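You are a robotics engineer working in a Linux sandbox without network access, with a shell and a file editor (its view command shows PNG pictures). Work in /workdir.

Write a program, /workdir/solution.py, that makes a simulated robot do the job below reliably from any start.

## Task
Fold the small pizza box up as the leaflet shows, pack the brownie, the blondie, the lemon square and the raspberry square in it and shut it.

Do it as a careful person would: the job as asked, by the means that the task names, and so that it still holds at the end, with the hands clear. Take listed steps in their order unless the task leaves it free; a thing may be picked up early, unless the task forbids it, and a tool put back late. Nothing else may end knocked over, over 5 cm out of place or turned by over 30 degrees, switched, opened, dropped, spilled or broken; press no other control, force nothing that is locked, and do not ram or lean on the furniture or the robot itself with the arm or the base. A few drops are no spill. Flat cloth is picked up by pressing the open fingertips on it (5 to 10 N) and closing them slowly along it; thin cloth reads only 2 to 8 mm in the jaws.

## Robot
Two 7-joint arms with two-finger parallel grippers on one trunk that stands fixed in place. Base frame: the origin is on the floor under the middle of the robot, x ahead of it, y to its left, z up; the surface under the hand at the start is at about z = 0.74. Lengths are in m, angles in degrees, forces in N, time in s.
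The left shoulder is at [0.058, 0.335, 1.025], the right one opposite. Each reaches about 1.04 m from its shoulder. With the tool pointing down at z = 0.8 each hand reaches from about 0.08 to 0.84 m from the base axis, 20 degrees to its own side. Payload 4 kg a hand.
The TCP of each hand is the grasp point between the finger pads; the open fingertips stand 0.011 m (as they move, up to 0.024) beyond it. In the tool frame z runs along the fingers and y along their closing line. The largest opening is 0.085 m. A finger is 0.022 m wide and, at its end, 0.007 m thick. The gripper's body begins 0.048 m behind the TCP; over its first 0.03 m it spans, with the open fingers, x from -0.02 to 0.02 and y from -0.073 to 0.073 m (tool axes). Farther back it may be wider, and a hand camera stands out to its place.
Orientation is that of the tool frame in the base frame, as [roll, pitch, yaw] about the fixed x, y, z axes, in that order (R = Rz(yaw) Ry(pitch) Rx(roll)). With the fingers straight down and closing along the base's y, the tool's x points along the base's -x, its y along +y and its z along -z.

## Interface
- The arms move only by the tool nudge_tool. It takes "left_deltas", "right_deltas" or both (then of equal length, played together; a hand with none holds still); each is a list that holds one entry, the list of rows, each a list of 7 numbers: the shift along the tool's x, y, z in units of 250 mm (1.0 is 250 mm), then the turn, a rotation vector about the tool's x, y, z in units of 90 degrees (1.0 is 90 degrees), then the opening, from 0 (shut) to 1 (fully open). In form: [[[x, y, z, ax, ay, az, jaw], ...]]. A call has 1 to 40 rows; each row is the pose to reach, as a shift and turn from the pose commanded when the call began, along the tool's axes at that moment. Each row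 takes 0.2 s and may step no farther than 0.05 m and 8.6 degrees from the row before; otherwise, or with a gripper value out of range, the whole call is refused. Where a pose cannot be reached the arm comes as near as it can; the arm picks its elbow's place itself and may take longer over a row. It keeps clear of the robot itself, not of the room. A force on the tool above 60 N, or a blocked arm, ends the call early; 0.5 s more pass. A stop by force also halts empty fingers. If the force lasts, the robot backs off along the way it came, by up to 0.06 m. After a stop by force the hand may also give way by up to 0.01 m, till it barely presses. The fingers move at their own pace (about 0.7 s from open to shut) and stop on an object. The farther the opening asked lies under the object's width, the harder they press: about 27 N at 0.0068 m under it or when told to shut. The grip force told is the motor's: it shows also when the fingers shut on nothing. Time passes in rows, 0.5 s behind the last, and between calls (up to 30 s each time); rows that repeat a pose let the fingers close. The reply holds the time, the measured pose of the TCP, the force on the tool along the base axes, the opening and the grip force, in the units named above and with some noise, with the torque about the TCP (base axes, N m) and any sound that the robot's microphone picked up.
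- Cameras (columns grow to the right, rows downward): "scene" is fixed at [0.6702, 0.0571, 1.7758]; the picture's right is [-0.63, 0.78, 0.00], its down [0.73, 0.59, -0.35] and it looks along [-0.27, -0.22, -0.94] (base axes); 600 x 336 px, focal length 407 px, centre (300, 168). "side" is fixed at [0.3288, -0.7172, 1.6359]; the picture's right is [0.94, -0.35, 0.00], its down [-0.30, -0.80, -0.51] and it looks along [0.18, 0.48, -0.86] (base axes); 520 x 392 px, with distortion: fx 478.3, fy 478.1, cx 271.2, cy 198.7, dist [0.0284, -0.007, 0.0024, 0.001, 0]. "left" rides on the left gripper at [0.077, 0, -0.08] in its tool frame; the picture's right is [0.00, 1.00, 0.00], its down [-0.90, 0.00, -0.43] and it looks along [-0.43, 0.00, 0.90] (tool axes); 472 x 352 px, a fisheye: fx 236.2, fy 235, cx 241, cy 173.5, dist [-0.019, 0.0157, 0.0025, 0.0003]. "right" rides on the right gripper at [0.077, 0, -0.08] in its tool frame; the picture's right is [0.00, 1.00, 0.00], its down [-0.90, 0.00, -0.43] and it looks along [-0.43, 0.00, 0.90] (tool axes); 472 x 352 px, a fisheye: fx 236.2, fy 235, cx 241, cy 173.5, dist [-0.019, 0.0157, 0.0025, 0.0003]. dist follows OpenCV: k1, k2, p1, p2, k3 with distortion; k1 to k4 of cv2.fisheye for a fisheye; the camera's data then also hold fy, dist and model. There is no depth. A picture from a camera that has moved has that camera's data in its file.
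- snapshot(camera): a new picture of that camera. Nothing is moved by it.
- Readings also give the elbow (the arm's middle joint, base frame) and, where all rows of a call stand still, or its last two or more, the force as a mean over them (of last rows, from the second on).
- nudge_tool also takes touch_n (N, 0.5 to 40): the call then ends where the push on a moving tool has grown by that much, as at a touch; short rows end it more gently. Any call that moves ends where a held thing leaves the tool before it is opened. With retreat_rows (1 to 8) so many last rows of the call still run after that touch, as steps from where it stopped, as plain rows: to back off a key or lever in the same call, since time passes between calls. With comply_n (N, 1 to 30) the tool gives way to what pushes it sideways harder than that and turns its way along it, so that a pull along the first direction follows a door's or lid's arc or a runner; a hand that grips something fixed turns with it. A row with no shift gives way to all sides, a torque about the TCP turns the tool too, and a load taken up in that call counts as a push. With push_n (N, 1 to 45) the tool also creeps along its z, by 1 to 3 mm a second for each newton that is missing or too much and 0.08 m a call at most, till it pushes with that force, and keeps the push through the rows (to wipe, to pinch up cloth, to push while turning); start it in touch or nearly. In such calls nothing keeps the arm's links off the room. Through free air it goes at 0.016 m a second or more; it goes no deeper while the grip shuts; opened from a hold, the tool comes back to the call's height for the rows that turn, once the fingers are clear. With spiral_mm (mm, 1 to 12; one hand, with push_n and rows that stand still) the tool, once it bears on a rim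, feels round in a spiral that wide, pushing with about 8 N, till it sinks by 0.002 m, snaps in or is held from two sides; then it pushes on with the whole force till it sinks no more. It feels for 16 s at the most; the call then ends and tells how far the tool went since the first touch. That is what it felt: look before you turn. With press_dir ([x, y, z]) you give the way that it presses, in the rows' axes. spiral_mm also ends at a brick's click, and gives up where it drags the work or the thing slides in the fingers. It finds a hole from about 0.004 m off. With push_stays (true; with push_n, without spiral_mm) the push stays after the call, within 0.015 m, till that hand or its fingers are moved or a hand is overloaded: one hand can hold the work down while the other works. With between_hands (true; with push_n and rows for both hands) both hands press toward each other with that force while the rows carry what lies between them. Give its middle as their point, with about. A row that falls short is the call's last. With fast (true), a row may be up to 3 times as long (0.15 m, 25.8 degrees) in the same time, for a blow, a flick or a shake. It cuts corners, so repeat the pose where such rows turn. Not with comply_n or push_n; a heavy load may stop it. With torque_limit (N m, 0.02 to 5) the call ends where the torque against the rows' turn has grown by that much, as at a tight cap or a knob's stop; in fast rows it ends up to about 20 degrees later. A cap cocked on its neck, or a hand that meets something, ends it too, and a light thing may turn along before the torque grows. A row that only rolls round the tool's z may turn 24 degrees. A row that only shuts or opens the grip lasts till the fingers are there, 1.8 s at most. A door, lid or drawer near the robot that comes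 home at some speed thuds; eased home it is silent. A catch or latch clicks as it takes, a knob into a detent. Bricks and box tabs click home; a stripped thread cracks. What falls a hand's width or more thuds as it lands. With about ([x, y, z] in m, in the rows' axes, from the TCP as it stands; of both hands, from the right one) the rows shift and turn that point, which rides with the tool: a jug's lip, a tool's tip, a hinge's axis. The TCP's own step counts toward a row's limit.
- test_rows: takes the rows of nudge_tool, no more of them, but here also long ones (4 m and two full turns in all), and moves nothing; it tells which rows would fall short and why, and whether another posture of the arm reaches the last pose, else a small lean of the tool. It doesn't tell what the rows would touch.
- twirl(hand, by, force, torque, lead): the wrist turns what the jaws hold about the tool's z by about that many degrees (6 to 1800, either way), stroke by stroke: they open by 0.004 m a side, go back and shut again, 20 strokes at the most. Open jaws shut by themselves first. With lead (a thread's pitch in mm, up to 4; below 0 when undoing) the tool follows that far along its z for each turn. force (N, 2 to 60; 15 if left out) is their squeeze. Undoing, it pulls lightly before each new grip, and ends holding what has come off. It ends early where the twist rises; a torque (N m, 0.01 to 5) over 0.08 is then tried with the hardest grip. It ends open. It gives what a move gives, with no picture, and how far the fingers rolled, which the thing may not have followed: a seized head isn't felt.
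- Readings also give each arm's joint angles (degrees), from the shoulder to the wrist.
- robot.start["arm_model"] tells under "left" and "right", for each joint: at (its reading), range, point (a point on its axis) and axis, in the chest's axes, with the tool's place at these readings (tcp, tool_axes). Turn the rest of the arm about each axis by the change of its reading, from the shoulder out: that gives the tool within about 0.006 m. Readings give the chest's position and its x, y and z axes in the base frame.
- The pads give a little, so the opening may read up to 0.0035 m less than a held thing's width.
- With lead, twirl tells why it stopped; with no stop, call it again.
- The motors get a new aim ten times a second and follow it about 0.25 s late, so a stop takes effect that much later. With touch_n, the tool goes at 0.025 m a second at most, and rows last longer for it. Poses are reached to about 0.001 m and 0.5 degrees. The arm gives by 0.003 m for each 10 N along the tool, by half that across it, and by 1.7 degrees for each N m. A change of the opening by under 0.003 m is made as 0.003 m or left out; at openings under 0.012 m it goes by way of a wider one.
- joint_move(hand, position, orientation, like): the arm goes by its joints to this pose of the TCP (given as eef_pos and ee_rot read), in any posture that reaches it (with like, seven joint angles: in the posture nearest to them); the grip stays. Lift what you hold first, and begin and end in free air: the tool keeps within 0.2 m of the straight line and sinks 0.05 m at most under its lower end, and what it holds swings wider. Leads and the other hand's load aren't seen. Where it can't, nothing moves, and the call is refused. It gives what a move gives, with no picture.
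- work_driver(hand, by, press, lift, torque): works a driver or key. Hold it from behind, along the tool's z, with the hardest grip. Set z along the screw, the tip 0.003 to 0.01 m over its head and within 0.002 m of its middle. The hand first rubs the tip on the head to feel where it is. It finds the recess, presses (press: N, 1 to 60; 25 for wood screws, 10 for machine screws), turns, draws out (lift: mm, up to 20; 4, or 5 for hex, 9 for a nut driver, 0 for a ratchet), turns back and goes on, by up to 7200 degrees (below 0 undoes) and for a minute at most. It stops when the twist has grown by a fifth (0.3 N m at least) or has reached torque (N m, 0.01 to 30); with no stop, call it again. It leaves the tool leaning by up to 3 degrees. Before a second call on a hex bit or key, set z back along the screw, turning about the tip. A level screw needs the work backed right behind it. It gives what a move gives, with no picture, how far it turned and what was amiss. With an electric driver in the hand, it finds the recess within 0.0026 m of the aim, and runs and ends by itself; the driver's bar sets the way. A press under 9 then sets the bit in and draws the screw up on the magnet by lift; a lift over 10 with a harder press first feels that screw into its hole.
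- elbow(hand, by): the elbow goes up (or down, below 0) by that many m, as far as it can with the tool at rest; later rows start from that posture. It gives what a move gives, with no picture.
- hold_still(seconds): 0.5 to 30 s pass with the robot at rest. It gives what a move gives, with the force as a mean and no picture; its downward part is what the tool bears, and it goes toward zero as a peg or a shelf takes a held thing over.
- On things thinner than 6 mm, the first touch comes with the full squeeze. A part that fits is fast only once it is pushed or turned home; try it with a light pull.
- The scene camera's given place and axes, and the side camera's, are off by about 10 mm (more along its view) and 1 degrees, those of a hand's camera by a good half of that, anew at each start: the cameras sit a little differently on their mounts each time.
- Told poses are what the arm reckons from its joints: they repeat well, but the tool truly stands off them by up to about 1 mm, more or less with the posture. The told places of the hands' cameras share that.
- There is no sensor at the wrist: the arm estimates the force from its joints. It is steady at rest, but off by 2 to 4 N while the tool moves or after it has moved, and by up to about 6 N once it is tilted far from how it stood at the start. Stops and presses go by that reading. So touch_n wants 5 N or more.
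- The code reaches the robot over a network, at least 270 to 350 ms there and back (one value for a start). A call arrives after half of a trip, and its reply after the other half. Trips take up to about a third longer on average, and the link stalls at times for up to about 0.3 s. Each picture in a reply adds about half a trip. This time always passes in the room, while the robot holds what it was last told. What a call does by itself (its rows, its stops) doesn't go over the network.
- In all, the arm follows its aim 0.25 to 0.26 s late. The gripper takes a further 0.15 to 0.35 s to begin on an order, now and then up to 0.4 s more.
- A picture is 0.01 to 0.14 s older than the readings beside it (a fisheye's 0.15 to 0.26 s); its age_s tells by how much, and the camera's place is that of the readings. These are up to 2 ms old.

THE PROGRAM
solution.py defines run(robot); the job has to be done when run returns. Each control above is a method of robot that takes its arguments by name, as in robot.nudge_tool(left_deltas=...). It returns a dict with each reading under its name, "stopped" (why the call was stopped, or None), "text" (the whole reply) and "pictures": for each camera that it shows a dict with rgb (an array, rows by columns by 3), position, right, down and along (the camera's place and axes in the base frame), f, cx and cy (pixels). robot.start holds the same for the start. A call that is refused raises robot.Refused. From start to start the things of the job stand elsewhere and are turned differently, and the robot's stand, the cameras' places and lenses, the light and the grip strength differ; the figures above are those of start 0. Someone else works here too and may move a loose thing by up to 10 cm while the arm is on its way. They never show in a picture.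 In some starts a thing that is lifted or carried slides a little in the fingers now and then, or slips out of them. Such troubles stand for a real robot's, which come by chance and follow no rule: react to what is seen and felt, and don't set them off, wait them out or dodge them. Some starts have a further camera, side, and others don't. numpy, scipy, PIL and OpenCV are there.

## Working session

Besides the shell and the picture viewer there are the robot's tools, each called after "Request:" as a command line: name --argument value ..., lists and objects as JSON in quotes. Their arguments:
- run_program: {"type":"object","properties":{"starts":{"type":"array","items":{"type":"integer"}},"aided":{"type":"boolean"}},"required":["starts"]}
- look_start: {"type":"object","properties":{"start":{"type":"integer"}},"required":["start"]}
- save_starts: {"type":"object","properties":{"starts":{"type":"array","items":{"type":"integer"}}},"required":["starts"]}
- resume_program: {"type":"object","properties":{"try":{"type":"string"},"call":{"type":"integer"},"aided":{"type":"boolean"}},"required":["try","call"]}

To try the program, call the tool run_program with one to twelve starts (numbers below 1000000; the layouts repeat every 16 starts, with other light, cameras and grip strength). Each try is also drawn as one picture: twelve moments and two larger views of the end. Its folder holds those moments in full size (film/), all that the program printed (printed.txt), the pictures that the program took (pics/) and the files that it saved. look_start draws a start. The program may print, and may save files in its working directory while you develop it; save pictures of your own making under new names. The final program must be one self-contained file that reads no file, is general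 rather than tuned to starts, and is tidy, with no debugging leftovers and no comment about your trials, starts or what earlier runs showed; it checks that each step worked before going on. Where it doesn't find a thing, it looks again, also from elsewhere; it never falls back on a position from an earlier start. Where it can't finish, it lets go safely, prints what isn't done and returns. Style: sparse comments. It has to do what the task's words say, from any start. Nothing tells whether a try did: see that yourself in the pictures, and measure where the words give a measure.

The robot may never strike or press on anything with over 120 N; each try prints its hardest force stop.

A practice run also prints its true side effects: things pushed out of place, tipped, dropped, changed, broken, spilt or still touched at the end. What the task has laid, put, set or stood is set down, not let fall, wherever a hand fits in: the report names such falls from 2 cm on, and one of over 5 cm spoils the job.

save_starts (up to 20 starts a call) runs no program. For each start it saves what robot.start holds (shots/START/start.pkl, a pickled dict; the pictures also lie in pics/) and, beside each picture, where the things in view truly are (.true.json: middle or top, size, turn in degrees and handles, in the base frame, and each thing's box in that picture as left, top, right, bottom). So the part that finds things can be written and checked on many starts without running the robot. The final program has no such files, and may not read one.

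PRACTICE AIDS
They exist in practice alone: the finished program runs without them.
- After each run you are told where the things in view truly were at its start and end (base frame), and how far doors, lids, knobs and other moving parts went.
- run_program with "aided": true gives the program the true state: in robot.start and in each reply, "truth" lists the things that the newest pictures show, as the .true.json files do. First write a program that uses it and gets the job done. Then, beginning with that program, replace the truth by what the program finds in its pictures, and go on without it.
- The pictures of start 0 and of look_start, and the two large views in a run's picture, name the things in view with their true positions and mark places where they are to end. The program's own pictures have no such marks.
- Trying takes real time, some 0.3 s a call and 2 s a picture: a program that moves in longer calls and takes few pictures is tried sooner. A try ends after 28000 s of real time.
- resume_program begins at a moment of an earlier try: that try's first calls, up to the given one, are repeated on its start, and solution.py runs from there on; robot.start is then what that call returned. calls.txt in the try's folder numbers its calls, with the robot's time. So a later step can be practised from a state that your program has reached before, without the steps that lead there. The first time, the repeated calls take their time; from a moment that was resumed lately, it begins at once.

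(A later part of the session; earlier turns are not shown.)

Request:
run_program --starts '[14,3,7,9,12,2,1,5,8,11,13,15]' --aided true

```text
start 14: the program ran to its end; ended at 903 s after 357 calls; force stops 0; side effects: none; picture: runs/053_start14/film.png
truly, at the start (base frame, m): small pizza box middle [0.483, -0.115, 0.741], turned 135.0 degrees; brownie middle [0.442, 0.277, 0.762], turned -127.0 degrees; small pizza box inside top [0.481, -0.117, 0.743], turned 135.0 degrees; blondie middle [0.387, 0.211, 0.762], turned -134.0 degrees; lemon square middle [0.519, 0.213, 0.762], turned -132.0 degrees; raspberry square middle [0.464, 0.147, 0.762], turned -125.0 degrees; small pizza box left side middle [0.562, -0.195, 0.741], turned to -0.0 degrees (shut 90.0, open 0.0); small pizza box left back ear middle [0.479, -0.277, 0.741], turned to 0.0 degrees (shut 90.0, open 0.0); small pizza box back wall middle [0.4, -0.198, 0.741], turned to -0.0 degrees (shut 90.0, open 0.0); small pizza box left front ear middle [0.645, -0.111, 0.741], turned to -0.0 degrees (shut 90.0, open 0.0); small pizza box front wall middle [0.566, -0.032, 0.741], turned to -0.0 degrees (shut 90.0, open 0.0); small pizza box right side middle [0.403, -0.036, 0.741], turned to 0.0 degrees (shut 90.0, open 0.0); small pizza box wall top middle [0.586, -0.012, 0.741], turned to -0.0 degrees (shut 90.0, open 0.0); cooling board middle [0.453, 0.212, 0.745], turned -130.0 degrees; small pizza box right back ear middle [0.321, -0.119, 0.741], turned to 0.0 degrees (shut 90.0, open 0.0); small pizza box inner wall middle [0.606, 0.008, 0.741], turned to 0.0 degrees (shut 90.0, open 0.0)
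truly, at the end (base frame, m): small pizza box middle [0.446, -0.165, 0.741], turned 178.0 degrees; brownie middle [0.414, -0.196, 0.755], turned -92.0 degrees; small pizza box inside top [0.446, -0.166, 0.743], turned 178.0 degrees; blondie middle [0.414, -0.132, 0.755], turned -92.0 degrees; small pizza box wall top middle [0.449, -0.076, 0.793], turned to 90.0 degrees (shut 90.0, open 0.0); small pizza box back wall middle [0.442, -0.257, 0.767], turned to 87.7 degrees (shut 90.0, open 0.0); small pizza box left back ear middle [0.5, -0.255, 0.766], turned to 89.5 degrees (shut 90.0, open 0.0); small pizza box right back ear middle [0.385, -0.251, 0.766], turned to 89.5 degrees (shut 90.0, open 0.0); small pizza box front wall middle [0.45, -0.073, 0.767], turned to 89.5 degrees (shut 90.0, open 0.0); small pizza box lid middle [0.446, -0.172, 0.79], turned to 94.0 degrees (shut 90.0, open 0.0); small pizza box inner wall middle [0.449, -0.08, 0.767], turned to 89.2 degrees (shut 90.0, open 0.0); small pizza box lid flap middle [0.449, -0.084, 0.766], turned to 85.8 degrees (shut 90.0, open 0.0); small pizza box right front ear middle [0.393, -0.074, 0.766], turned to 89.6 degrees (shut 90.0, open 0.0); small pizza box left front ear middle [0.506, -0.078, 0.766], turned to 89.6 degrees (shut 90.0, open 0.0); small pizza box left lid wing middle [0.524, -0.172, 0.77], turned to 101.4 degrees (shut 90.0, open 0.0); small pizza box right lid wing middle [0.368, -0.166, 0.77], turned to 101.4 degrees (shut 90.0, open 0.0)
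truly, parts that move: small pizza box left side turns from 90 (shut) to 0 (open) degrees: -0 at the start, -0 to 158.9 on the way, 91.4 at the end; small pizza box left back ear turns from 90 (shut) to 0 (open) degrees: 0 at the start, -72.1 to 153.2 on the way, 89.5 at the end; small pizza box back wall turns from 90 (shut) to 0 (open) degrees: -0 at the start, -0.2 to 90.5 on the way, 87.7 at the end; small pizza box left front ear turns from 90 (shut) to 0 (open) degrees: -0 at the start, -72.1 to 149.4 on the way, 89.6 at the end; small pizza box front wall turns from 90 (shut) to 0 (open) degrees: -0 at the start, -0 to 90.7 on the way, 89.5 at the end; small pizza box right side turns from 90 (shut) to 0 (open) degrees: 0 at the start, 0 to 159.3 on the way, 91.4 at the end; small pizza box wall top turns from 90 (shut) to 0 (open) degrees: -0 at the start, -0 to 91.8 on the way, 90 at the end; small pizza box right back ear turns from 90 (shut) to 0 (open) degrees: 0 at the start, -73.3 to 149.8 on the way, 89.5 at the end
The box is folded, packed and shut.

start 3: the program ran to its end; ended at 672 s after 265 calls; force stops 0; side effects: none; picture: runs/053_start3/film.png
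truly, at the start (base frame, m): small pizza box middle [0.418, -0.218, 0.741], turned -167.0 degrees; brownie middle [0.426, 0.249, 0.762], turned -105.0 degrees; small pizza box inside top [0.418, -0.22, 0.743], turned -167.0 degrees; blondie middle [0.4, 0.167, 0.762], turned -112.0 degrees; lemon square middle [0.521, 0.219, 0.762], turned -110.0 degrees; raspberry square middle [0.495, 0.137, 0.762], turned -103.0 degrees; small pizza box left side middle [0.527, -0.193, 0.741], turned to 0.0 degrees (shut 90.0, open 0.0); small pizza box left front ear middle [0.501, -0.078, 0.741], turned to -0.0 degrees (shut 90.0, open 0.0); small pizza box front wall middle [0.392, -0.104, 0.741], turned to -0.0 degrees (shut 90.0, open 0.0); small pizza box wall top middle [0.385, -0.075, 0.741], turned to -0.0 degrees (shut 90.0, open 0.0); small pizza box left back ear middle [0.553, -0.307, 0.741], turned to 0.0 degrees (shut 90.0, open 0.0); cooling board middle [0.46, 0.193, 0.745], turned -108.0 degrees; small pizza box inner wall middle [0.379, -0.048, 0.741], turned to 0.0 degrees (shut 90.0, open 0.0); small pizza box back wall middle [0.444, -0.332, 0.741], turned to -0.0 degrees (shut 90.0, open 0.0); small pizza box right side middle [0.309, -0.243, 0.741], turned to 0.0 degrees (shut 90.0, open 0.0); pizza box leaflet middle [0.796, -0.282, 0.873], turned -103.0 degrees
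truly, at the end (base frame, m): small pizza box middle [0.453, -0.153, 0.742], turned -179.0 degrees; brownie middle [0.426, 0.249, 0.762], turned -105.0 degrees; small pizza box inside top [0.453, -0.155, 0.743], turned -179.0 degrees; blondie middle [0.4, 0.167, 0.762], turned -112.0 degrees; lemon square middle [0.521, 0.219, 0.762], turned -110.0 degrees; raspberry square middle [0.495, 0.137, 0.762], turned -103.0 degrees; small pizza box left lid wing middle [0.537, -0.383, 0.761], turned to 102.2 degrees (shut 90.0, open 0.0); small pizza box lid middle [0.459, -0.382, 0.741], turned to -0.0 degrees (shut 90.0, open 0.0); small pizza box right lid wing middle [0.358, -0.388, 0.745], turned to 10.6 degrees (shut 90.0, open 0.0); small pizza box right back ear middle [0.398, -0.243, 0.766], turned to 88.5 degrees (shut 90.0, open 0.0); small pizza box left back ear middle [0.513, -0.24, 0.766], turned to 88.8 degrees (shut 90.0, open 0.0); small pizza box back wall middle [0.456, -0.27, 0.741], turned to -0.0 degrees (shut 90.0, open 0.0); small pizza box lid flap middle [0.462, -0.489, 0.742], turned to 0.1 degrees (shut 90.0, open 0.0); small pizza box right side middle [0.368, -0.155, 0.767], turned to 91.5 degrees (shut 90.0, open 0.0); small pizza box left side middle [0.539, -0.151, 0.767], turned to 91.4 degrees (shut 90.0, open 0.0); small pizza box wall top middle [0.451, -0.064, 0.793], turned to 90.3 degrees (shut 90.0, open 0.0)
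truly, parts that move: small pizza box left side turns from 90 (shut) to 0 (open) degrees: 0 at the start, 0 to 158.2 on the way, 91.4 at the end; small pizza box left front ear turns from 90 (shut) to 0 (open) degrees: -0 at the start, -70 to 150.3 on the way, 89.6 at the end; small pizza box front wall turns from 90 (shut) to 0 (open) degrees: -0 at the start, -0 to 90.6 on the way, 89.5 at the end; small pizza box wall top turns from 90 (shut) to 0 (open) degrees: -0 at the start, -0 to 91.7 on the way, 90.3 at the end; small pizza box left back ear turns from 90 (shut) to 0 (open) degrees: 0 at the start, -70 to 150.4 on the way, 88.8 at the end; small pizza box inner wall turns from 90 (shut) to 0 (open) degrees: 0 at the start, 0 to 139.3 on the way, 88.9 at the end; small pizza box back wall turns from 90 (shut) to 0 (open) degrees: -0 at the start, -0.2 to -0 on the way, -0 at the end; small pizza box right side turns from 90 (shut) to 0 (open) degrees: 0 at the start, 0 to 159.3 on the way, 91.5 at the end
near wing: the finger slipped off the near wing
near wing: the near wing fell back
near wing: the arm was stopped
near wing: the arm was stopped
Not done: near wing, flap, back wall, cake 1, cake 2, cake 3, cake 4, shut the lid

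start 7: the program ran to its end; ended at 1165 s after 455 calls; force stops 0; side effects: none; picture: runs/053_start7/film.png
truly, at the start (base frame, m): small pizza box middle [0.441, -0.032, 0.741], turned 179.0 degrees; brownie middle [0.495, 0.243, 0.762], turned 73.0 degrees; small pizza box inside top [0.441, -0.033, 0.743], turned 179.0 degrees; blondie middle [0.524, 0.324, 0.762], turned 66.0 degrees; lemon square middle [0.401, 0.276, 0.762], turned 68.0 degrees; raspberry square middle [0.429, 0.357, 0.762], turned 75.0 degrees; small pizza box right side middle [0.328, -0.031, 0.741], turned to 0.0 degrees (shut 90.0, open 0.0); small pizza box right front ear middle [0.33, 0.087, 0.741], turned to -0.0 degrees (shut 90.0, open 0.0); small pizza box front wall middle [0.442, 0.086, 0.741], turned to -0.0 degrees (shut 90.0, open 0.0); small pizza box right back ear middle [0.327, -0.147, 0.741], turned to 0.0 degrees (shut 90.0, open 0.0); small pizza box back wall middle [0.439, -0.149, 0.741], turned to -0.0 degrees (shut 90.0, open 0.0); small pizza box wall top middle [0.442, 0.115, 0.741], turned to -0.0 degrees (shut 90.0, open 0.0); small pizza box left side middle [0.553, -0.033, 0.741], turned to 0.0 degrees (shut 90.0, open 0.0); small pizza box inner wall middle [0.442, 0.143, 0.741], turned to 0.0 degrees (shut 90.0, open 0.0); small pizza box left front ear middle [0.554, 0.085, 0.741], turned to -0.0 degrees (shut 90.0, open 0.0); boiled egg middle [0.356, 0.648, 0.771], turned -90.0 degrees
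truly, at the end (base frame, m): small pizza box middle [0.458, -0.162, 0.741], turned 179.0 degrees; brownie middle [0.425, -0.194, 0.755], turned 89.0 degrees; small pizza box inside top [0.458, -0.163, 0.743], turned 179.0 degrees; blondie middle [0.425, -0.129, 0.755], turned 89.0 degrees; lemon square middle [0.495, -0.13, 0.755], turned 89.0 degrees; raspberry square middle [0.493, -0.196, 0.755], turned 89.0 degrees; small pizza box wall top middle [0.459, -0.073, 0.793], turned to 89.9 degrees (shut 90.0, open 0.0); small pizza box back wall middle [0.457, -0.254, 0.767], turned to 87.7 degrees (shut 90.0, open 0.0); small pizza box right back ear middle [0.399, -0.249, 0.766], turned to 89.5 degrees (shut 90.0, open 0.0); small pizza box left back ear middle [0.514, -0.251, 0.766], turned to 89.5 degrees (shut 90.0, open 0.0); small pizza box front wall middle [0.459, -0.07, 0.767], turned to 89.5 degrees (shut 90.0, open 0.0); small pizza box lid middle [0.458, -0.169, 0.789], turned to 94.5 degrees (shut 90.0, open 0.0); small pizza box inner wall middle [0.459, -0.077, 0.767], turned to 89.3 degrees (shut 90.0, open 0.0); small pizza box lid flap middle [0.459, -0.081, 0.765], turned to 85.3 degrees (shut 90.0, open 0.0); small pizza box left front ear middle [0.516, -0.074, 0.766], turned to 89.6 degrees (shut 90.0, open 0.0); small pizza box right front ear middle [0.403, -0.072, 0.766], turned to 89.6 degrees (shut 90.0, open 0.0)
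truly, parts that move: small pizza box right side turns from 90 (shut) to 0 (open) degrees: 0 at the start, 0 to 159.4 on the way, 91.3 at the end; small pizza box right front ear turns from 90 (shut) to 0 (open) degrees: -0 at the start, -73.9 to 148.5 on the way, 89.6 at the end; small pizza box front wall turns from 90 (shut) to 0 (open) degrees: -0 at the start, -0 to 90.7 on the way, 89.5 at the end; small pizza box right back ear turns from 90 (shut) to 0 (open) degrees: 0 at the start, -73.9 to 151.5 on the way, 89.5 at the end; small pizza box back wall turns from 90 (shut) to 0 (open) degrees: -0 at the start, -0.2 to 90.5 on the way, 87.7 at the end; small pizza box wall top turns from 90 (shut) to 0 (open) degrees: -0 at the start, -0 to 91.7 on the way, 89.9 at the end; small pizza box left side turns from 90 (shut) to 0 (open) degrees: 0 at the start, 0 to 158.9 on the way, 91.3 at the end; small pizza box inner wall turns from 90 (shut) to 0 (open) degrees: 0 at the start, 0 to 139.6 on the way, 89.3 at the end
near wing: the finger slipped off the near wing
near wing: the near wing fell back
near wing: the finger missed the edge
cake 4: the box is not where it was
cake 4: the box is not where it was
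The box is folded, packed and shut.

start 9: the program ran to its end; ended at 959 s after 380 calls; force stops 0; side effects: none; picture: runs/053_start9/film.png
truly, at the start (base frame, m): small pizza box middle [0.439, -0.09, 0.741], turned 161.0 degrees; brownie middle [0.466, 0.275, 0.762], turned 62.0 degrees; small pizza box inside top [0.439, -0.092, 0.743], turned 161.0 degrees; blondie middle [0.511, 0.348, 0.762], turned 55.0 degrees; lemon square middle [0.381, 0.327, 0.762], turned 57.0 degrees; raspberry square middle [0.426, 0.4, 0.762], turned 64.0 degrees; small pizza box right front ear middle [0.371, 0.057, 0.741], turned to -0.0 degrees (shut 90.0, open 0.0); small pizza box right side middle [0.333, -0.054, 0.741], turned to 0.0 degrees (shut 90.0, open 0.0); small pizza box front wall middle [0.477, 0.021, 0.741], turned to -0.0 degrees (shut 90.0, open 0.0); small pizza box wall top middle [0.487, 0.048, 0.741], turned to -0.0 degrees (shut 90.0, open 0.0); small pizza box inner wall middle [0.496, 0.075, 0.741], turned to 0.0 degrees (shut 90.0, open 0.0); cooling board middle [0.446, 0.338, 0.745], turned 59.0 degrees; small pizza box right back ear middle [0.296, -0.165, 0.741], turned to 0.0 degrees (shut 90.0, open 0.0); small pizza box left front ear middle [0.583, -0.016, 0.741], turned to -0.0 degrees (shut 90.0, open 0.0); boiled egg middle [0.306, 0.698, 0.771], turned -90.0 degrees; small pizza box left side middle [0.546, -0.127, 0.741], turned to 0.0 degrees (shut 90.0, open 0.0)
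truly, at the end (base frame, m): small pizza box middle [0.448, -0.177, 0.741], turned 176.0 degrees; brownie middle [0.411, -0.206, 0.755], turned 86.0 degrees; small pizza box inside top [0.447, -0.178, 0.743], turned 176.0 degrees; blondie middle [0.414, -0.141, 0.755], turned 86.0 degrees; lemon square middle [0.485, -0.146, 0.755], turned 86.0 degrees; raspberry square middle [0.48, -0.21, 0.755], turned 86.0 degrees; small pizza box wall top middle [0.454, -0.088, 0.793], turned to 89.0 degrees (shut 90.0, open 0.0); small pizza box back wall middle [0.441, -0.269, 0.767], turned to 87.7 degrees (shut 90.0, open 0.0); small pizza box right back ear middle [0.384, -0.261, 0.766], turned to 89.5 degrees (shut 90.0, open 0.0); small pizza box left back ear middle [0.499, -0.269, 0.766], turned to 89.5 degrees (shut 90.0, open 0.0); small pizza box front wall middle [0.454, -0.085, 0.767], turned to 89.5 degrees (shut 90.0, open 0.0); small pizza box lid middle [0.447, -0.184, 0.789], turned to 94.5 degrees (shut 90.0, open 0.0); small pizza box inner wall middle [0.453, -0.092, 0.767], turned to 90.2 degrees (shut 90.0, open 0.0); small pizza box lid flap middle [0.453, -0.097, 0.765], turned to 85.3 degrees (shut 90.0, open 0.0); small pizza box left front ear middle [0.51, -0.092, 0.766], turned to 89.6 degrees (shut 90.0, open 0.0); small pizza box right front ear middle [0.397, -0.085, 0.766], turned to 89.6 degrees (shut 90.0, open 0.0)
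truly, parts that move: small pizza box right front ear turns from 90 (shut) to 0 (open) degrees: -0 at the start, -73.8 to 149.6 on the way, 89.6 at the end; small pizza box right side turns from 90 (shut) to 0 (open) degrees: 0 at the start, 0 to 159.4 on the way, 91.5 at the end; small pizza box front wall turns from 90 (shut) to 0 (open) degrees: -0 at the start, -0 to 90.7 on the way, 89.5 at the end; small pizza box wall top turns from 90 (shut) to 0 (open) degrees: -0 at the start, -0 to 90.8 on the way, 89 at the end; small pizza box inner wall turns from 90 (shut) to 0 (open) degrees: 0 at the start, 0 to 138.7 on the way, 90.2 at the end; small pizza box right back ear turns from 90 (shut) to 0 (open) degrees: 0 at the start, -73.8 to 149 on the way, 89.5 at the end; small pizza box left front ear turns from 90 (shut) to 0 (open) degrees: -0 at the start, -71 to 151.2 on the way, 89.6 at the end; small pizza box left side turns from 90 (shut) to 0 (open) degrees: 0 at the start, 0 to 158.6 on the way, 91.2 at the end
near wing: the finger slipped off the near wing
near wing: the finger slipped off the near wing
The box is folded, packed and shut.

start 12: the program ran to its end; ended at 857 s after 344 calls; force stops 0; side effects: none; picture: runs/053_start12/film.png
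truly, at the start (base frame, m): small pizza box middle [0.375, -0.078, 0.741], turned 179.0 degrees; brownie middle [0.616, 0.274, 0.762], turned 176.0 degrees; small pizza box inside top [0.375, -0.08, 0.743], turned 179.0 degrees; blondie middle [0.531, 0.284, 0.762], turned 169.0 degrees; lemon square middle [0.605, 0.175, 0.762], turned 171.0 degrees; raspberry square middle [0.519, 0.185, 0.762], turned 178.0 degrees; small pizza box left side middle [0.487, -0.08, 0.741], turned to 0.0 degrees (shut 90.0, open 0.0); small pizza box left front ear middle [0.488, 0.038, 0.741], turned to -0.0 degrees (shut 90.0, open 0.0); small pizza box front wall middle [0.376, 0.039, 0.741], turned to -0.0 degrees (shut 90.0, open 0.0); small pizza box wall top middle [0.377, 0.068, 0.741], turned to -0.0 degrees (shut 90.0, open 0.0); small pizza box left back ear middle [0.485, -0.197, 0.741], turned to 0.0 degrees (shut 90.0, open 0.0); small pizza box back wall middle [0.373, -0.196, 0.741], turned to -0.0 degrees (shut 90.0, open 0.0); small pizza box inner wall middle [0.377, 0.096, 0.741], turned to 0.0 degrees (shut 90.0, open 0.0); small pizza box right side middle [0.263, -0.077, 0.741], turned to 0.0 degrees (shut 90.0, open 0.0); small pizza box right front ear middle [0.264, 0.041, 0.741], turned to -0.0 degrees (shut 90.0, open 0.0); cooling board middle [0.568, 0.229, 0.745], turned 173.0 degrees
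truly, at the end (base frame, m): small pizza box middle [0.437, -0.171, 0.741], turned 178.0 degrees; brownie middle [0.407, -0.137, 0.755], turned 178.0 degrees; small pizza box inside top [0.437, -0.172, 0.743], turned 178.0 degrees; blondie middle [0.476, -0.14, 0.755], turned 87.0 degrees; lemon square middle [0.474, -0.205, 0.755], turned 88.0 degrees; raspberry square middle [0.402, -0.202, 0.755], turned 179.0 degrees; small pizza box wall top middle [0.44, -0.082, 0.793], turned to 88.9 degrees (shut 90.0, open 0.0); small pizza box back wall middle [0.434, -0.263, 0.767], turned to 87.7 degrees (shut 90.0, open 0.0); small pizza box left back ear middle [0.491, -0.261, 0.766], turned to 89.5 degrees (shut 90.0, open 0.0); small pizza box front wall middle [0.44, -0.079, 0.767], turned to 89.5 degrees (shut 90.0, open 0.0); small pizza box inner wall middle [0.44, -0.086, 0.767], turned to 90.3 degrees (shut 90.0, open 0.0); small pizza box lid middle [0.437, -0.178, 0.789], turned to 94.5 degrees (shut 90.0, open 0.0); small pizza box lid flap middle [0.44, -0.09, 0.765], turned to 85.3 degrees (shut 90.0, open 0.0); small pizza box right front ear middle [0.384, -0.08, 0.766], turned to 89.6 degrees (shut 90.0, open 0.0); small pizza box left front ear middle [0.497, -0.084, 0.766], turned to 89.6 degrees (shut 90.0, open 0.0); small pizza box left lid wing middle [0.515, -0.178, 0.769], turned to 101.6 degrees (shut 90.0, open 0.0)
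truly, parts that move: small pizza box left side turns from 90 (shut) to 0 (open) degrees: 0 at the start, 0 to 158.2 on the way, 91.4 at the end; small pizza box left front ear turns from 90 (shut) to 0 (open) degrees: -0 at the start, -69.7 to 149.6 on the way, 89.6 at the end; small pizza box front wall turns from 90 (shut) to 0 (open) degrees: -0 at the start, -0 to 90.7 on the way, 89.5 at the end; small pizza box wall top turns from 90 (shut) to 0 (open) degrees: -0 at the start, -0 to 92.3 on the way, 88.9 at the end; small pizza box left back ear turns from 90 (shut) to 0 (open) degrees: 0 at the start, -69.7 to 151.3 on the way, 89.5 at the end; small pizza box back wall turns from 90 (shut) to 0 (open) degrees: -0 at the start, -0.7 to 90.5 on the way, 87.7 at the end; small pizza box inner wall turns from 90 (shut) to 0 (open) degrees: 0 at the start, 0 to 139.7 on the way, 90.3 at the end; small pizza box right side turns from 90 (shut) to 0 (open) degrees: 0 at the start, 0 to 159.2 on the way, 91.4 at the end
The box is folded, packed and shut.

start 2: the program ran to its end; ended at 1099 s after 434 calls; force stops 0; side effects: none; picture: runs/053_start2/film.png
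truly, at the start (base frame, m): small pizza box middle [0.411, -0.265, 0.741], turned 166.0 degrees; brownie middle [0.405, 0.258, 0.762], turned -119.0 degrees; small pizza box inside top [0.41, -0.267, 0.743], turned 166.0 degrees; blondie middle [0.36, 0.186, 0.762], turned -126.0 degrees; lemon square middle [0.49, 0.205, 0.762], turned -124.0 degrees; raspberry square middle [0.445, 0.132, 0.762], turned -117.0 degrees; small pizza box left side middle [0.52, -0.292, 0.741], turned to 0.0 degrees (shut 90.0, open 0.0); cooling board middle [0.425, 0.195, 0.745], turned -122.0 degrees; pizza box leaflet middle [0.69, -0.175, 0.873], turned -108.0 degrees; small pizza box left front ear middle [0.548, -0.178, 0.741], turned to -0.0 degrees (shut 90.0, open 0.0); small pizza box left back ear middle [0.491, -0.406, 0.741], turned to 0.0 degrees (shut 90.0, open 0.0); small pizza box front wall middle [0.439, -0.151, 0.741], turned to -0.0 degrees (shut 90.0, open 0.0); small pizza box back wall middle [0.382, -0.379, 0.741], turned to -0.0 degrees (shut 90.0, open 0.0); small pizza box wall top middle [0.447, -0.123, 0.741], turned to -0.0 degrees (shut 90.0, open 0.0); small pizza box inner wall middle [0.453, -0.096, 0.741], turned to 0.0 degrees (shut 90.0, open 0.0); small pizza box right side middle [0.302, -0.238, 0.741], turned to 0.0 degrees (shut 90.0, open 0.0)
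truly, at the end (base frame, m): small pizza box middle [0.375, -0.215, 0.741], turned 178.0 degrees; brownie middle [0.41, -0.251, 0.755], turned -91.0 degrees; small pizza box inside top [0.375, -0.217, 0.743], turned 178.0 degrees; blondie middle [0.343, -0.183, 0.755], turned -92.0 degrees; lemon square middle [0.412, -0.185, 0.755], turned -92.0 degrees; raspberry square middle [0.34, -0.248, 0.755], turned -92.0 degrees; small pizza box wall top middle [0.378, -0.127, 0.793], turned to 89.4 degrees (shut 90.0, open 0.0); small pizza box back wall middle [0.372, -0.308, 0.767], turned to 87.7 degrees (shut 90.0, open 0.0); small pizza box left back ear middle [0.429, -0.306, 0.766], turned to 89.5 degrees (shut 90.0, open 0.0); small pizza box right back ear middle [0.315, -0.302, 0.766], turned to 89.5 degrees (shut 90.0, open 0.0); small pizza box front wall middle [0.378, -0.124, 0.767], turned to 89.5 degrees (shut 90.0, open 0.0); small pizza box lid middle [0.375, -0.222, 0.79], turned to 94.2 degrees (shut 90.0, open 0.0); small pizza box inner wall middle [0.378, -0.131, 0.767], turned to 89.8 degrees (shut 90.0, open 0.0); small pizza box lid flap middle [0.378, -0.135, 0.766], turned to 85.5 degrees (shut 90.0, open 0.0); small pizza box right front ear middle [0.322, -0.125, 0.766], turned to 89.6 degrees (shut 90.0, open 0.0); small pizza box left front ear middle [0.435, -0.129, 0.766], turned to 89.6 degrees (shut 90.0, open 0.0)
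truly, parts that move: small pizza box left side turns from 90 (shut) to 0 (open) degrees: 0 at the start, 0 to 159.2 on the way, 91.3 at the end; small pizza box left front ear turns from 90 (shut) to 0 (open) degrees: -0 at the start, -73 to 151.9 on the way, 89.6 at the end; small pizza box left back ear turns from 90 (shut) to 0 (open) degrees: 0 at the start, -72.9 to 150.3 on the way, 89.5 at the end; small pizza box front wall turns from 90 (shut) to 0 (open) degrees: -0 at the start, -0 to 90.7 on the way, 89.5 at the end; small pizza box back wall turns from 90 (shut) to 0 (open) degrees: -0 at the start, -0.3 to 90.5 on the way, 87.7 at the end; small pizza box wall top turns from 90 (shut) to 0 (open) degrees: -0 at the start, -0 to 91.2 on the way, 89.4 at the end; small pizza box inner wall turns from 90 (shut) to 0 (open) degrees: 0 at the start, 0 to 140.4 on the way, 89.8 at the end; small pizza box right side turns from 90 (shut) to 0 (open) degrees: 0 at the start, 0 to 158.7 on the way, 91.4 at the end
cake 4: the box is not where it was
cake 4: the box is not where it was
cake 4: the box is not where it was
The box is folded, packed and shut.

start 1: the program ran to its end; ended at 724 s after 277 calls; force stops 0; side effects: none; picture: runs/053_start1/film.png
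truly, at the start (base frame, m): small pizza box middle [0.498, -0.172, 0.741], turned -157.0 degrees; brownie middle [0.535, 0.147, 0.762], turned 1.0 degrees; small pizza box inside top [0.499, -0.174, 0.743], turned -157.0 degrees; blondie middle [0.621, 0.144, 0.762], turned -6.0 degrees; lemon square middle [0.538, 0.247, 0.762], turned -4.0 degrees; raspberry square middle [0.624, 0.244, 0.762], turned 3.0 degrees; small pizza box back wall middle [0.544, -0.281, 0.741], turned to -0.0 degrees (shut 90.0, open 0.0); small pizza box left side middle [0.602, -0.129, 0.741], turned to 0.0 degrees (shut 90.0, open 0.0); small pizza box right side middle [0.395, -0.216, 0.741], turned to 0.0 degrees (shut 90.0, open 0.0); small pizza box front wall middle [0.453, -0.064, 0.741], turned to -0.0 degrees (shut 90.0, open 0.0); small pizza box left back ear middle [0.647, -0.237, 0.741], turned to 0.0 degrees (shut 90.0, open 0.0); small pizza box right back ear middle [0.44, -0.323, 0.741], turned to 0.0 degrees (shut 90.0, open 0.0); small pizza box wall top middle [0.442, -0.038, 0.741], turned to -0.0 degrees (shut 90.0, open 0.0); small pizza box left front ear middle [0.556, -0.021, 0.741], turned to -0.0 degrees (shut 90.0, open 0.0); cooling board middle [0.579, 0.195, 0.745], turned -2.0 degrees; small pizza box right front ear middle [0.35, -0.107, 0.741], turned to -0.0 degrees (shut 90.0, open 0.0)
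truly, at the end (base frame, m): small pizza box middle [0.503, -0.135, 0.742], turned -179.0 degrees; brownie middle [0.535, 0.147, 0.762], turned 1.0 degrees; small pizza box inside top [0.503, -0.137, 0.743], turned -179.0 degrees; blondie middle [0.621, 0.144, 0.762], turned -6.0 degrees; lemon square middle [0.538, 0.247, 0.762], turned -4.0 degrees; raspberry square middle [0.624, 0.244, 0.762], turned 3.0 degrees; small pizza box left lid wing middle [0.585, -0.366, 0.761], turned to 102.2 degrees (shut 90.0, open 0.0); small pizza box right lid wing middle [0.405, -0.37, 0.742], turned to 1.5 degrees (shut 90.0, open 0.0); small pizza box lid middle [0.507, -0.364, 0.741], turned to 0.0 degrees (shut 90.0, open 0.0); small pizza box right back ear middle [0.447, -0.225, 0.766], turned to 88.3 degrees (shut 90.0, open 0.0); small pizza box left back ear middle [0.562, -0.223, 0.766], turned to 89.2 degrees (shut 90.0, open 0.0); small pizza box back wall middle [0.505, -0.252, 0.742], turned to -0.0 degrees (shut 90.0, open 0.0); small pizza box lid flap middle [0.509, -0.472, 0.742], turned to 0.1 degrees (shut 90.0, open 0.0); small pizza box right side middle [0.417, -0.137, 0.767], turned to 91.5 degrees (shut 90.0, open 0.0); small pizza box left side middle [0.588, -0.134, 0.767], turned to 91.5 degrees (shut 90.0, open 0.0); small pizza box wall top middle [0.501, -0.047, 0.792], turned to 91.2 degrees (shut 90.0, open 0.0)
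truly, parts that move: small pizza box back wall turns from 90 (shut) to 0 (open) degrees: -0 at the start, -0.2 to -0 on the way, -0 at the end; small pizza box left side turns from 90 (shut) to 0 (open) degrees: 0 at the start, 0 to 157.9 on the way, 91.5 at the end; small pizza box right side turns from 90 (shut) to 0 (open) degrees: 0 at the start, 0 to 159.5 on the way, 91.5 at the end; small pizza box front wall turns from 90 (shut) to 0 (open) degrees: -0 at the start, -0 to 90.6 on the way, 89.5 at the end; small pizza box left back ear turns from 90 (shut) to 0 (open) degrees: 0 at the start, -68.7 to 151.8 on the way, 89.2 at the end; small pizza box right back ear turns from 90 (shut) to 0 (open) degrees: 0 at the start, -74 to 150.1 on the way, 88.3 at the end; small pizza box wall top turns from 90 (shut) to 0 (open) degrees: -0 at the start, -0 to 92.7 on the way, 91.2 at the end; small pizza box left front ear turns from 90 (shut) to 0 (open) degrees: -0 at the start, -68.7 to 149.7 on the way, 89.6 at the end
near wing: the finger slipped off the near wing
near wing: the finger slipped off the near wing
near wing: the finger slipped off the near wing
near wing: the finger slipped off the near wing
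Not done: near wing, flap, back wall, cake 1, cake 2, cake 3, cake 4, shut the lid

start 5: the program ran to its end; ended at 1015 s after 421 calls; force stops 0; side effects: none; picture: runs/053_start5/film.png
truly, at the start (base frame, m): small pizza box middle [0.379, -0.205, 0.741], turned 161.0 degrees; brownie middle [0.579, 0.106, 0.762], turned 108.0 degrees; small pizza box inside top [0.378, -0.206, 0.743], turned 161.0 degrees; blondie middle [0.556, 0.188, 0.762], turned 101.0 degrees; lemon square middle [0.482, 0.079, 0.762], turned 103.0 degrees; raspberry square middle [0.46, 0.162, 0.762], turned 110.0 degrees; small pizza box left back ear middle [0.446, -0.352, 0.741], turned to 0.0 degrees (shut 90.0, open 0.0); small pizza box left side middle [0.485, -0.242, 0.741], turned to 0.0 degrees (shut 90.0, open 0.0); pizza box leaflet middle [0.713, -0.238, 0.873], turned -89.0 degrees; small pizza box left lid wing middle [0.398, -0.458, 0.741], turned to 0.0 degrees (shut 90.0, open 0.0); small pizza box back wall middle [0.34, -0.316, 0.741], turned to -0.0 degrees (shut 90.0, open 0.0); cooling board middle [0.519, 0.134, 0.745], turned 105.0 degrees; small pizza box left front ear middle [0.523, -0.131, 0.741], turned to -0.0 degrees (shut 90.0, open 0.0); small pizza box lid middle [0.303, -0.421, 0.741], turned to 0.0 degrees (shut 90.0, open 0.0); small pizza box front wall middle [0.417, -0.094, 0.741], turned to -0.0 degrees (shut 90.0, open 0.0); small pizza box right back ear middle [0.234, -0.278, 0.741], turned to 0.0 degrees (shut 90.0, open 0.0)
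truly, at the end (base frame, m): small pizza box middle [0.447, -0.196, 0.741], turned 178.0 degrees; brownie middle [0.413, -0.23, 0.755], turned 88.0 degrees; small pizza box inside top [0.447, -0.198, 0.743], turned 178.0 degrees; blondie middle [0.481, -0.233, 0.755], turned 88.0 degrees; lemon square middle [0.415, -0.164, 0.755], turned 88.0 degrees; raspberry square middle [0.484, -0.168, 0.755], turned 88.0 degrees; small pizza box wall top middle [0.45, -0.108, 0.793], turned to 89.2 degrees (shut 90.0, open 0.0); small pizza box back wall middle [0.444, -0.289, 0.767], turned to 87.7 degrees (shut 90.0, open 0.0); small pizza box right back ear middle [0.387, -0.283, 0.766], turned to 89.5 degrees (shut 90.0, open 0.0); small pizza box left back ear middle [0.501, -0.286, 0.766], turned to 89.5 degrees (shut 90.0, open 0.0); small pizza box front wall middle [0.45, -0.104, 0.767], turned to 89.5 degrees (shut 90.0, open 0.0); small pizza box inner wall middle [0.45, -0.111, 0.767], turned to 90.0 degrees (shut 90.0, open 0.0); small pizza box lid middle [0.447, -0.203, 0.789], turned to 94.5 degrees (shut 90.0, open 0.0); small pizza box lid flap middle [0.449, -0.116, 0.765], turned to 85.3 degrees (shut 90.0, open 0.0); small pizza box right front ear middle [0.393, -0.106, 0.766], turned to 89.6 degrees (shut 90.0, open 0.0); small pizza box left front ear middle [0.506, -0.11, 0.766], turned to 89.6 degrees (shut 90.0, open 0.0)
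truly, parts that move: small pizza box left back ear turns from 90 (shut) to 0 (open) degrees: 0 at the start, -69.6 to 152.4 on the way, 89.5 at the end; small pizza box left side turns from 90 (shut) to 0 (open) degrees: 0 at the start, 0 to 158.1 on the way, 91.2 at the end; small pizza box left lid wing turns from 90 (shut) to 0 (open) degrees: 0 at the start, 0 to 169.3 on the way, 100.9 at the end; small pizza box back wall turns from 90 (shut) to 0 (open) degrees: -0 at the start, -0.3 to 90.5 on the way, 87.7 at the end; small pizza box left front ear turns from 90 (shut) to 0 (open) degrees: -0 at the start, -69.6 to 150 on the way, 89.6 at the end; small pizza box lid turns from 90 (shut) to 0 (open) degrees: 0 at the start, -2.2 to 94.5 on the way, 94.5 at the end; small pizza box front wall turns from 90 (shut) to 0 (open) degrees: -0 at the start, -0 to 90.6 on the way, 89.5 at the end; small pizza box right back ear turns from 90 (shut) to 0 (open) degrees: 0 at the start, -74.2 to 149.7 on the way, 89.5 at the end
near wing: the arm was stopped
near wing: the arm was stopped
near wing: the arm was stopped
The box is folded, packed and shut.

start 8: the program ran to its end; ended at 1008 s after 397 calls; force stops 0; side effects: none; picture: runs/053_start8/film.png
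truly, at the start (base frame, m): small pizza box middle [0.535, -0.174, 0.741], turned 141.0 degrees; brownie middle [0.445, 0.229, 0.762], turned -19.0 degrees; small pizza box inside top [0.534, -0.176, 0.743], turned 141.0 degrees; blondie middle [0.524, 0.196, 0.762], turned -26.0 degrees; lemon square middle [0.483, 0.322, 0.762], turned -24.0 degrees; raspberry square middle [0.562, 0.289, 0.762], turned -17.0 degrees; small pizza box right side middle [0.447, -0.104, 0.741], turned to 0.0 degrees (shut 90.0, open 0.0); small pizza box back wall middle [0.462, -0.266, 0.741], turned to -0.0 degrees (shut 90.0, open 0.0); small pizza box front wall middle [0.608, -0.083, 0.741], turned to -0.0 degrees (shut 90.0, open 0.0); small pizza box left side middle [0.622, -0.244, 0.741], turned to 0.0 degrees (shut 90.0, open 0.0); small pizza box right back ear middle [0.374, -0.196, 0.741], turned to 0.0 degrees (shut 90.0, open 0.0); small pizza box wall top middle [0.626, -0.06, 0.741], turned to -0.0 degrees (shut 90.0, open 0.0); small pizza box right front ear middle [0.521, -0.013, 0.741], turned to -0.0 degrees (shut 90.0, open 0.0); small pizza box left back ear middle [0.55, -0.335, 0.741], turned to 0.0 degrees (shut 90.0, open 0.0); small pizza box left front ear middle [0.696, -0.152, 0.741], turned to -0.0 degrees (shut 90.0, open 0.0); small pizza box inner wall middle [0.644, -0.038, 0.741], turned to 0.0 degrees (shut 90.0, open 0.0)
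truly, at the end (base frame, m): small pizza box middle [0.456, -0.167, 0.741], turned 176.0 degrees; brownie middle [0.418, -0.197, 0.755], turned -4.0 degrees; small pizza box inside top [0.456, -0.169, 0.743], turned 176.0 degrees; blondie middle [0.488, -0.203, 0.755], turned -94.0 degrees; lemon square middle [0.495, -0.138, 0.755], turned -4.0 degrees; raspberry square middle [0.424, -0.132, 0.755], turned -4.0 degrees; small pizza box wall top middle [0.463, -0.079, 0.792], turned to 91.1 degrees (shut 90.0, open 0.0); small pizza box back wall middle [0.45, -0.259, 0.767], turned to 87.7 degrees (shut 90.0, open 0.0); small pizza box right back ear middle [0.393, -0.251, 0.766], turned to 89.5 degrees (shut 90.0, open 0.0); small pizza box left back ear middle [0.507, -0.259, 0.766], turned to 89.5 degrees (shut 90.0, open 0.0); small pizza box front wall middle [0.463, -0.075, 0.767], turned to 89.5 degrees (shut 90.0, open 0.0); small pizza box lid middle [0.456, -0.174, 0.789], turned to 94.5 degrees (shut 90.0, open 0.0); small pizza box inner wall middle [0.463, -0.083, 0.767], turned to 88.2 degrees (shut 90.0, open 0.0); small pizza box lid flap middle [0.462, -0.087, 0.765], turned to 85.3 degrees (shut 90.0, open 0.0); small pizza box right front ear middle [0.406, -0.075, 0.766], turned to 89.6 degrees (shut 90.0, open 0.0); small pizza box left front ear middle [0.519, -0.083, 0.766], turned to 89.6 degrees (shut 90.0, open 0.0)
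truly, parts that move: small pizza box right side turns from 90 (shut) to 0 (open) degrees: 0 at the start, 0 to 159.4 on the way, 91.4 at the end; small pizza box back wall turns from 90 (shut) to 0 (open) degrees: -0 at the start, -0.5 to 90.5 on the way, 87.7 at the end; small pizza box front wall turns from 90 (shut) to 0 (open) degrees: -0 at the start, -0 to 90.7 on the way, 89.5 at the end; small pizza box left side turns from 90 (shut) to 0 (open) degrees: 0 at the start, 0 to 159.2 on the way, 91.4 at the end; small pizza box right back ear turns from 90 (shut) to 0 (open) degrees: 0 at the start, -73.6 to 149 on the way, 89.5 at the end; small pizza box wall top turns from 90 (shut) to 0 (open) degrees: -0 at the start, -0 to 92.9 on the way, 91.1 at the end; small pizza box right front ear turns from 90 (shut) to 0 (open) degrees: -0 at the start, -73.7 to 150.2 on the way, 89.6 at the end; small pizza box left back ear turns from 90 (shut) to 0 (open) degrees: 0 at the start, -73 to 149.2 on the way, 89.5 at the end
near wing: the finger slipped off the near wing
near wing: the finger slipped off the near wing
The box is folded, packed and shut.

start 11: the program ran to its end; ended at 1108 s after 439 calls; force stops 0; side effects: none; picture: runs/053_start11/film.png
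truly, at the start (base frame, m): small pizza box middle [0.456, -0.215, 0.741], turned -179.0 degrees; brownie middle [0.629, 0.15, 0.762], turned 116.0 degrees; small pizza box inside top [0.456, -0.217, 0.743], turned -179.0 degrees; blondie middle [0.595, 0.229, 0.762], turned 109.0 degrees; lemon square middle [0.537, 0.11, 0.762], turned 111.0 degrees; raspberry square middle [0.503, 0.19, 0.762], turned 118.0 degrees; small pizza box left side middle [0.568, -0.213, 0.741], turned to 0.0 degrees (shut 90.0, open 0.0); cooling board middle [0.566, 0.17, 0.745], turned 113.0 degrees; pizza box leaflet middle [0.717, -0.262, 0.873], turned -99.0 degrees; small pizza box left front ear middle [0.566, -0.096, 0.741], turned to -0.0 degrees (shut 90.0, open 0.0); small pizza box front wall middle [0.454, -0.098, 0.741], turned to -0.0 degrees (shut 90.0, open 0.0); small pizza box wall top middle [0.453, -0.069, 0.741], turned to -0.0 degrees (shut 90.0, open 0.0); small pizza box inner wall middle [0.453, -0.04, 0.741], turned to 0.0 degrees (shut 90.0, open 0.0); small pizza box left back ear middle [0.569, -0.33, 0.741], turned to 0.0 degrees (shut 90.0, open 0.0); small pizza box back wall middle [0.458, -0.332, 0.741], turned to -0.0 degrees (shut 90.0, open 0.0); small pizza box right side middle [0.343, -0.217, 0.741], turned to 0.0 degrees (shut 90.0, open 0.0)
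truly, at the end (base frame, m): small pizza box middle [0.407, -0.193, 0.741], turned 178.0 degrees; small pizza box inside top [0.407, -0.195, 0.743], turned 178.0 degrees; raspberry square middle [0.377, -0.16, 0.755], turned 89.0 degrees; small pizza box wall top middle [0.41, -0.105, 0.793], turned to 90.1 degrees (shut 90.0, open 0.0); small pizza box back wall middle [0.404, -0.286, 0.767], turned to 87.7 degrees (shut 90.0, open 0.0); small pizza box right back ear middle [0.347, -0.28, 0.766], turned to 89.5 degrees (shut 90.0, open 0.0); small pizza box left back ear middle [0.462, -0.283, 0.767], turned to 89.5 degrees (shut 90.0, open 0.0); small pizza box front wall middle [0.41, -0.101, 0.767], turned to 89.4 degrees (shut 90.0, open 0.0); small pizza box lid middle [0.407, -0.2, 0.789], turned to 94.5 degrees (shut 90.0, open 0.0); small pizza box inner wall middle [0.41, -0.108, 0.767], turned to 89.1 degrees (shut 90.0, open 0.0); small pizza box lid flap middle [0.409, -0.113, 0.765], turned to 85.3 degrees (shut 90.0, open 0.0); small pizza box left front ear middle [0.467, -0.107, 0.767], turned to 89.6 degrees (shut 90.0, open 0.0); small pizza box right front ear middle [0.353, -0.103, 0.766], turned to 89.6 degrees (shut 90.0, open 0.0); small pizza box right lid wing middle [0.329, -0.195, 0.77], turned to 102.3 degrees (shut 90.0, open 0.0); small pizza box left lid wing middle [0.485, -0.2, 0.77], turned to 101.7 degrees (shut 90.0, open 0.0); small pizza box right side middle [0.321, -0.19, 0.767], turned to 91.4 degrees (shut 90.0, open 0.0)
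truly, parts that move: small pizza box left side turns from 90 (shut) to 0 (open) degrees: 0 at the start, 0 to 158.8 on the way, 90.3 at the end; small pizza box left front ear turns from 90 (shut) to 0 (open) degrees: -0 at the start, -71.9 to 152 on the way, 89.6 at the end; small pizza box front wall turns from 90 (shut) to 0 (open) degrees: -0 at the start, -0 to 90.6 on the way, 89.4 at the end; small pizza box wall top turns from 90 (shut) to 0 (open) degrees: -0 at the start, -0.6 to 91.9 on the way, 90.1 at the end; small pizza box inner wall turns from 90 (shut) to 0 (open) degrees: 0 at the start, 0 to 139.3 on the way, 89.1 at the end; small pizza box left back ear turns from 90 (shut) to 0 (open) degrees: 0 at the start, -71.9 to 152.4 on the way, 89.5 at the end; small pizza box back wall turns from 90 (shut) to 0 (open) degrees: -0 at the start, -0.1 to 90.5 on the way, 87.7 at the end; small pizza box right side turns from 90 (shut) to 0 (open) degrees: 0 at the start, 0 to 159.3 on the way, 91.4 at the end
front wall: the inner wall jammed between the jaws
near wing: the finger slipped off the near wing
near wing: the finger slipped off the near wing
near wing: the finger slipped off the near wing
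The box is folded, packed and shut.

start 13: the program ran to its end; ended at 283 s after 130 calls; force stops 0; side effects: bake board was pushed out of place; picture: runs/053_start13/film.png
truly, at the start (base frame, m): small pizza box middle [0.499, -0.22, 0.741], turned -147.0 degrees; brownie middle [0.573, 0.24, 0.762], turned 101.0 degrees; small pizza box inside top [0.5, -0.221, 0.743], turned -147.0 degrees; blondie middle [0.562, 0.325, 0.762], turned 94.0 degrees; lemon square middle [0.474, 0.226, 0.762], turned 96.0 degrees; raspberry square middle [0.463, 0.311, 0.762], turned 103.0 degrees; small pizza box left front ear middle [0.529, -0.06, 0.741], turned to -0.0 degrees (shut 90.0, open 0.0); small pizza box left side middle [0.593, -0.158, 0.741], turned to 0.0 degrees (shut 90.0, open 0.0); small pizza box front wall middle [0.435, -0.121, 0.741], turned to -0.0 degrees (shut 90.0, open 0.0); small pizza box wall top middle [0.419, -0.097, 0.741], turned to -0.0 degrees (shut 90.0, open 0.0); small pizza box inner wall middle [0.403, -0.073, 0.741], turned to 0.0 degrees (shut 90.0, open 0.0); small pizza box left back ear middle [0.656, -0.256, 0.741], turned to 0.0 degrees (shut 90.0, open 0.0); small pizza box right front ear middle [0.341, -0.182, 0.741], turned to -0.0 degrees (shut 90.0, open 0.0); small pizza box back wall middle [0.563, -0.318, 0.741], turned to -0.0 degrees (shut 90.0, open 0.0); small pizza box right side middle [0.405, -0.281, 0.741], turned to 0.0 degrees (shut 90.0, open 0.0); cooling board middle [0.518, 0.275, 0.745], turned 98.0 degrees
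truly, at the end (base frame, m): small pizza box middle [0.706, 0.177, 0.742], turned -180.0 degrees; brownie middle [0.568, 0.389, 0.762], turned 123.0 degrees; small pizza box inside top [0.706, 0.175, 0.743], turned -180.0 degrees; blondie middle [0.526, 0.463, 0.762], turned 116.0 degrees; lemon square middle [0.483, 0.339, 0.762], turned 118.0 degrees; raspberry square middle [0.44, 0.413, 0.762], turned 126.0 degrees; small pizza box back wall middle [0.707, 0.059, 0.742], turned to -0.0 degrees (shut 90.0, open 0.0); small pizza box right back ear middle [0.595, 0.06, 0.742], turned to 0.0 degrees (shut 90.0, open 0.0); small pizza box right side middle [0.594, 0.176, 0.742], turned to 0.0 degrees (shut 90.0, open 0.0); small pizza box left back ear middle [0.819, 0.06, 0.742], turned to 0.0 degrees (shut 90.0, open 0.0); small pizza box lid middle [0.707, -0.053, 0.741], turned to 0.0 degrees (shut 90.0, open 0.0); small pizza box left side middle [0.819, 0.177, 0.742], turned to 0.0 degrees (shut 90.0, open 0.0); small pizza box right lid wing middle [0.605, -0.056, 0.742], turned to 0.1 degrees (shut 90.0, open 0.0); boiled egg middle [0.406, 0.598, 0.771], turned -90.0 degrees; small pizza box front wall middle [0.706, 0.294, 0.742], turned to 0.0 degrees (shut 90.0, open 0.0); cooling board middle [0.504, 0.402, 0.745], turned 120.0 degrees
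truly, parts that move: small pizza box left front ear turns from 90 (shut) to 0 (open) degrees: -0 at the start, -0 to -0 on the way, 0 at the end; small pizza box left side turns from 90 (shut) to 0 (open) degrees: 0 at the start, 0 to 0 on the way, 0 at the end; small pizza box front wall turns from 90 (shut) to 0 (open) degrees: -0 at the start, -0 to 0.1 on the way, 0 at the end; small pizza box wall top turns from 90 (shut) to 0 (open) degrees: -0 at the start, -0 to 0.2 on the way, 0 at the end; small pizza box inner wall turns from 90 (shut) to 0 (open) degrees: 0 at the start, 0 to 0.1 on the way, 0 at the end; small pizza box left back ear turns from 90 (shut) to 0 (open) degrees: 0 at the start, 0 to 0.1 on the way, 0 at the end; small pizza box right front ear turns from 90 (shut) to 0 (open) degrees: -0 at the start, -0 to -0 on the way, 0 at the end; small pizza box back wall turns from 90 (shut) to 0 (open) degrees: -0 at the start, -0 to -0 on the way, -0 at the end
slide it into place: the box is not where it was
near side: the finger missed the edge
near side: the finger missed the edge
near side: the finger missed the edge
near side: the finger missed the edge
Not done: near side, far side, far back ear, near back ear, near front ear, far front ear, front wall, far wing, near wing, flap, back wall, cake 1, cake 2, cake 3, cake 4, shut the lid

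start 15: the program ran to its end; ended at 694 s after 275 calls; force stops 0; side effects: none; picture: runs/053_start15/film.png
truly, at the start (base frame, m): small pizza box middle [0.385, -0.078, 0.741], turned -149.0 degrees; brownie middle [0.371, 0.358, 0.762], turned -105.0 degrees; small pizza box inside top [0.386, -0.08, 0.743], turned -149.0 degrees; blondie middle [0.345, 0.276, 0.762], turned -112.0 degrees; lemon square middle [0.466, 0.327, 0.762], turned -110.0 degrees; raspberry square middle [0.44, 0.245, 0.762], turned -103.0 degrees; small pizza box left back ear middle [0.541, -0.12, 0.741], turned to 0.0 degrees (shut 90.0, open 0.0); small pizza box left side middle [0.481, -0.02, 0.741], turned to 0.0 degrees (shut 90.0, open 0.0); small pizza box back wall middle [0.446, -0.179, 0.741], turned to -0.0 degrees (shut 90.0, open 0.0); small pizza box left lid wing middle [0.593, -0.224, 0.741], turned to 0.0 degrees (shut 90.0, open 0.0); pizza box leaflet middle [0.757, 0.016, 0.873], turned -91.0 degrees; small pizza box lid middle [0.504, -0.274, 0.741], turned to 0.0 degrees (shut 90.0, open 0.0); cooling board middle [0.405, 0.301, 0.745], turned -108.0 degrees; small pizza box left front ear middle [0.419, 0.08, 0.741], turned to -0.0 degrees (shut 90.0, open 0.0); small pizza box front wall middle [0.324, 0.022, 0.741], turned to -0.0 degrees (shut 90.0, open 0.0); small pizza box right back ear middle [0.35, -0.236, 0.741], turned to 0.0 degrees (shut 90.0, open 0.0)
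truly, at the end (base frame, m): small pizza box middle [0.451, -0.171, 0.742], turned -179.0 degrees; brownie middle [0.371, 0.358, 0.762], turned -105.0 degrees; small pizza box inside top [0.451, -0.172, 0.743], turned -179.0 degrees; blondie middle [0.345, 0.276, 0.762], turned -112.0 degrees; lemon square middle [0.466, 0.327, 0.762], turned -110.0 degrees; raspberry square middle [0.44, 0.245, 0.762], turned -103.0 degrees; small pizza box left lid wing middle [0.532, -0.402, 0.761], turned to 101.9 degrees (shut 90.0, open 0.0); small pizza box lid middle [0.454, -0.4, 0.741], turned to 0.0 degrees (shut 90.0, open 0.0); small pizza box right lid wing middle [0.352, -0.405, 0.742], turned to 2.8 degrees (shut 90.0, open 0.0); small pizza box left back ear middle [0.51, -0.259, 0.766], turned to 87.9 degrees (shut 90.0, open 0.0); small pizza box right back ear middle [0.395, -0.261, 0.766], turned to 88.5 degrees (shut 90.0, open 0.0); small pizza box back wall middle [0.453, -0.288, 0.742], turned to -0.0 degrees (shut 90.0, open 0.0); small pizza box lid flap middle [0.456, -0.507, 0.742], turned to 0.1 degrees (shut 90.0, open 0.0); small pizza box left side middle [0.537, -0.17, 0.767], turned to 91.4 degrees (shut 90.0, open 0.0); small pizza box right side middle [0.365, -0.172, 0.767], turned to 91.5 degrees (shut 90.0, open 0.0); small pizza box wall top middle [0.45, -0.082, 0.792], turned to 90.9 degrees (shut 90.0, open 0.0)
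truly, parts that move: small pizza box left back ear turns from 90 (shut) to 0 (open) degrees: 0 at the start, -73.2 to 149.3 on the way, 87.9 at the end; small pizza box left side turns from 90 (shut) to 0 (open) degrees: 0 at the start, 0 to 159.2 on the way, 91.4 at the end; small pizza box back wall turns from 90 (shut) to 0 (open) degrees: -0 at the start, -0.2 to -0 on the way, -0 at the end; small pizza box left lid wing turns from 90 (shut) to 0 (open) degrees: 0 at the start, 0 to 170.2 on the way, 101.9 at the end; small pizza box lid turns from 90 (shut) to 0 (open) degrees: 0 at the start, 0 to 0.1 on the way, 0 at the end; small pizza box left front ear turns from 90 (shut) to 0 (open) degrees: -0 at the start, -73.3 to 152.3 on the way, 89.6 at the end; small pizza box front wall turns from 90 (shut) to 0 (open) degrees: -0 at the start, -0.1 to 90.6 on the way, 89.5 at the end; small pizza box right back ear turns from 90 (shut) to 0 (open) degrees: 0 at the start, -75.2 to 149.8 on the way, 88.5 at the end
near wing: the arm was stopped
near wing: the arm was stopped
near wing: the arm was stopped
near wing: the arm was stopped
Not done: near wing, flap, back wall, cake 1, cake 2, cake 3, cake 4, shut the lid
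```

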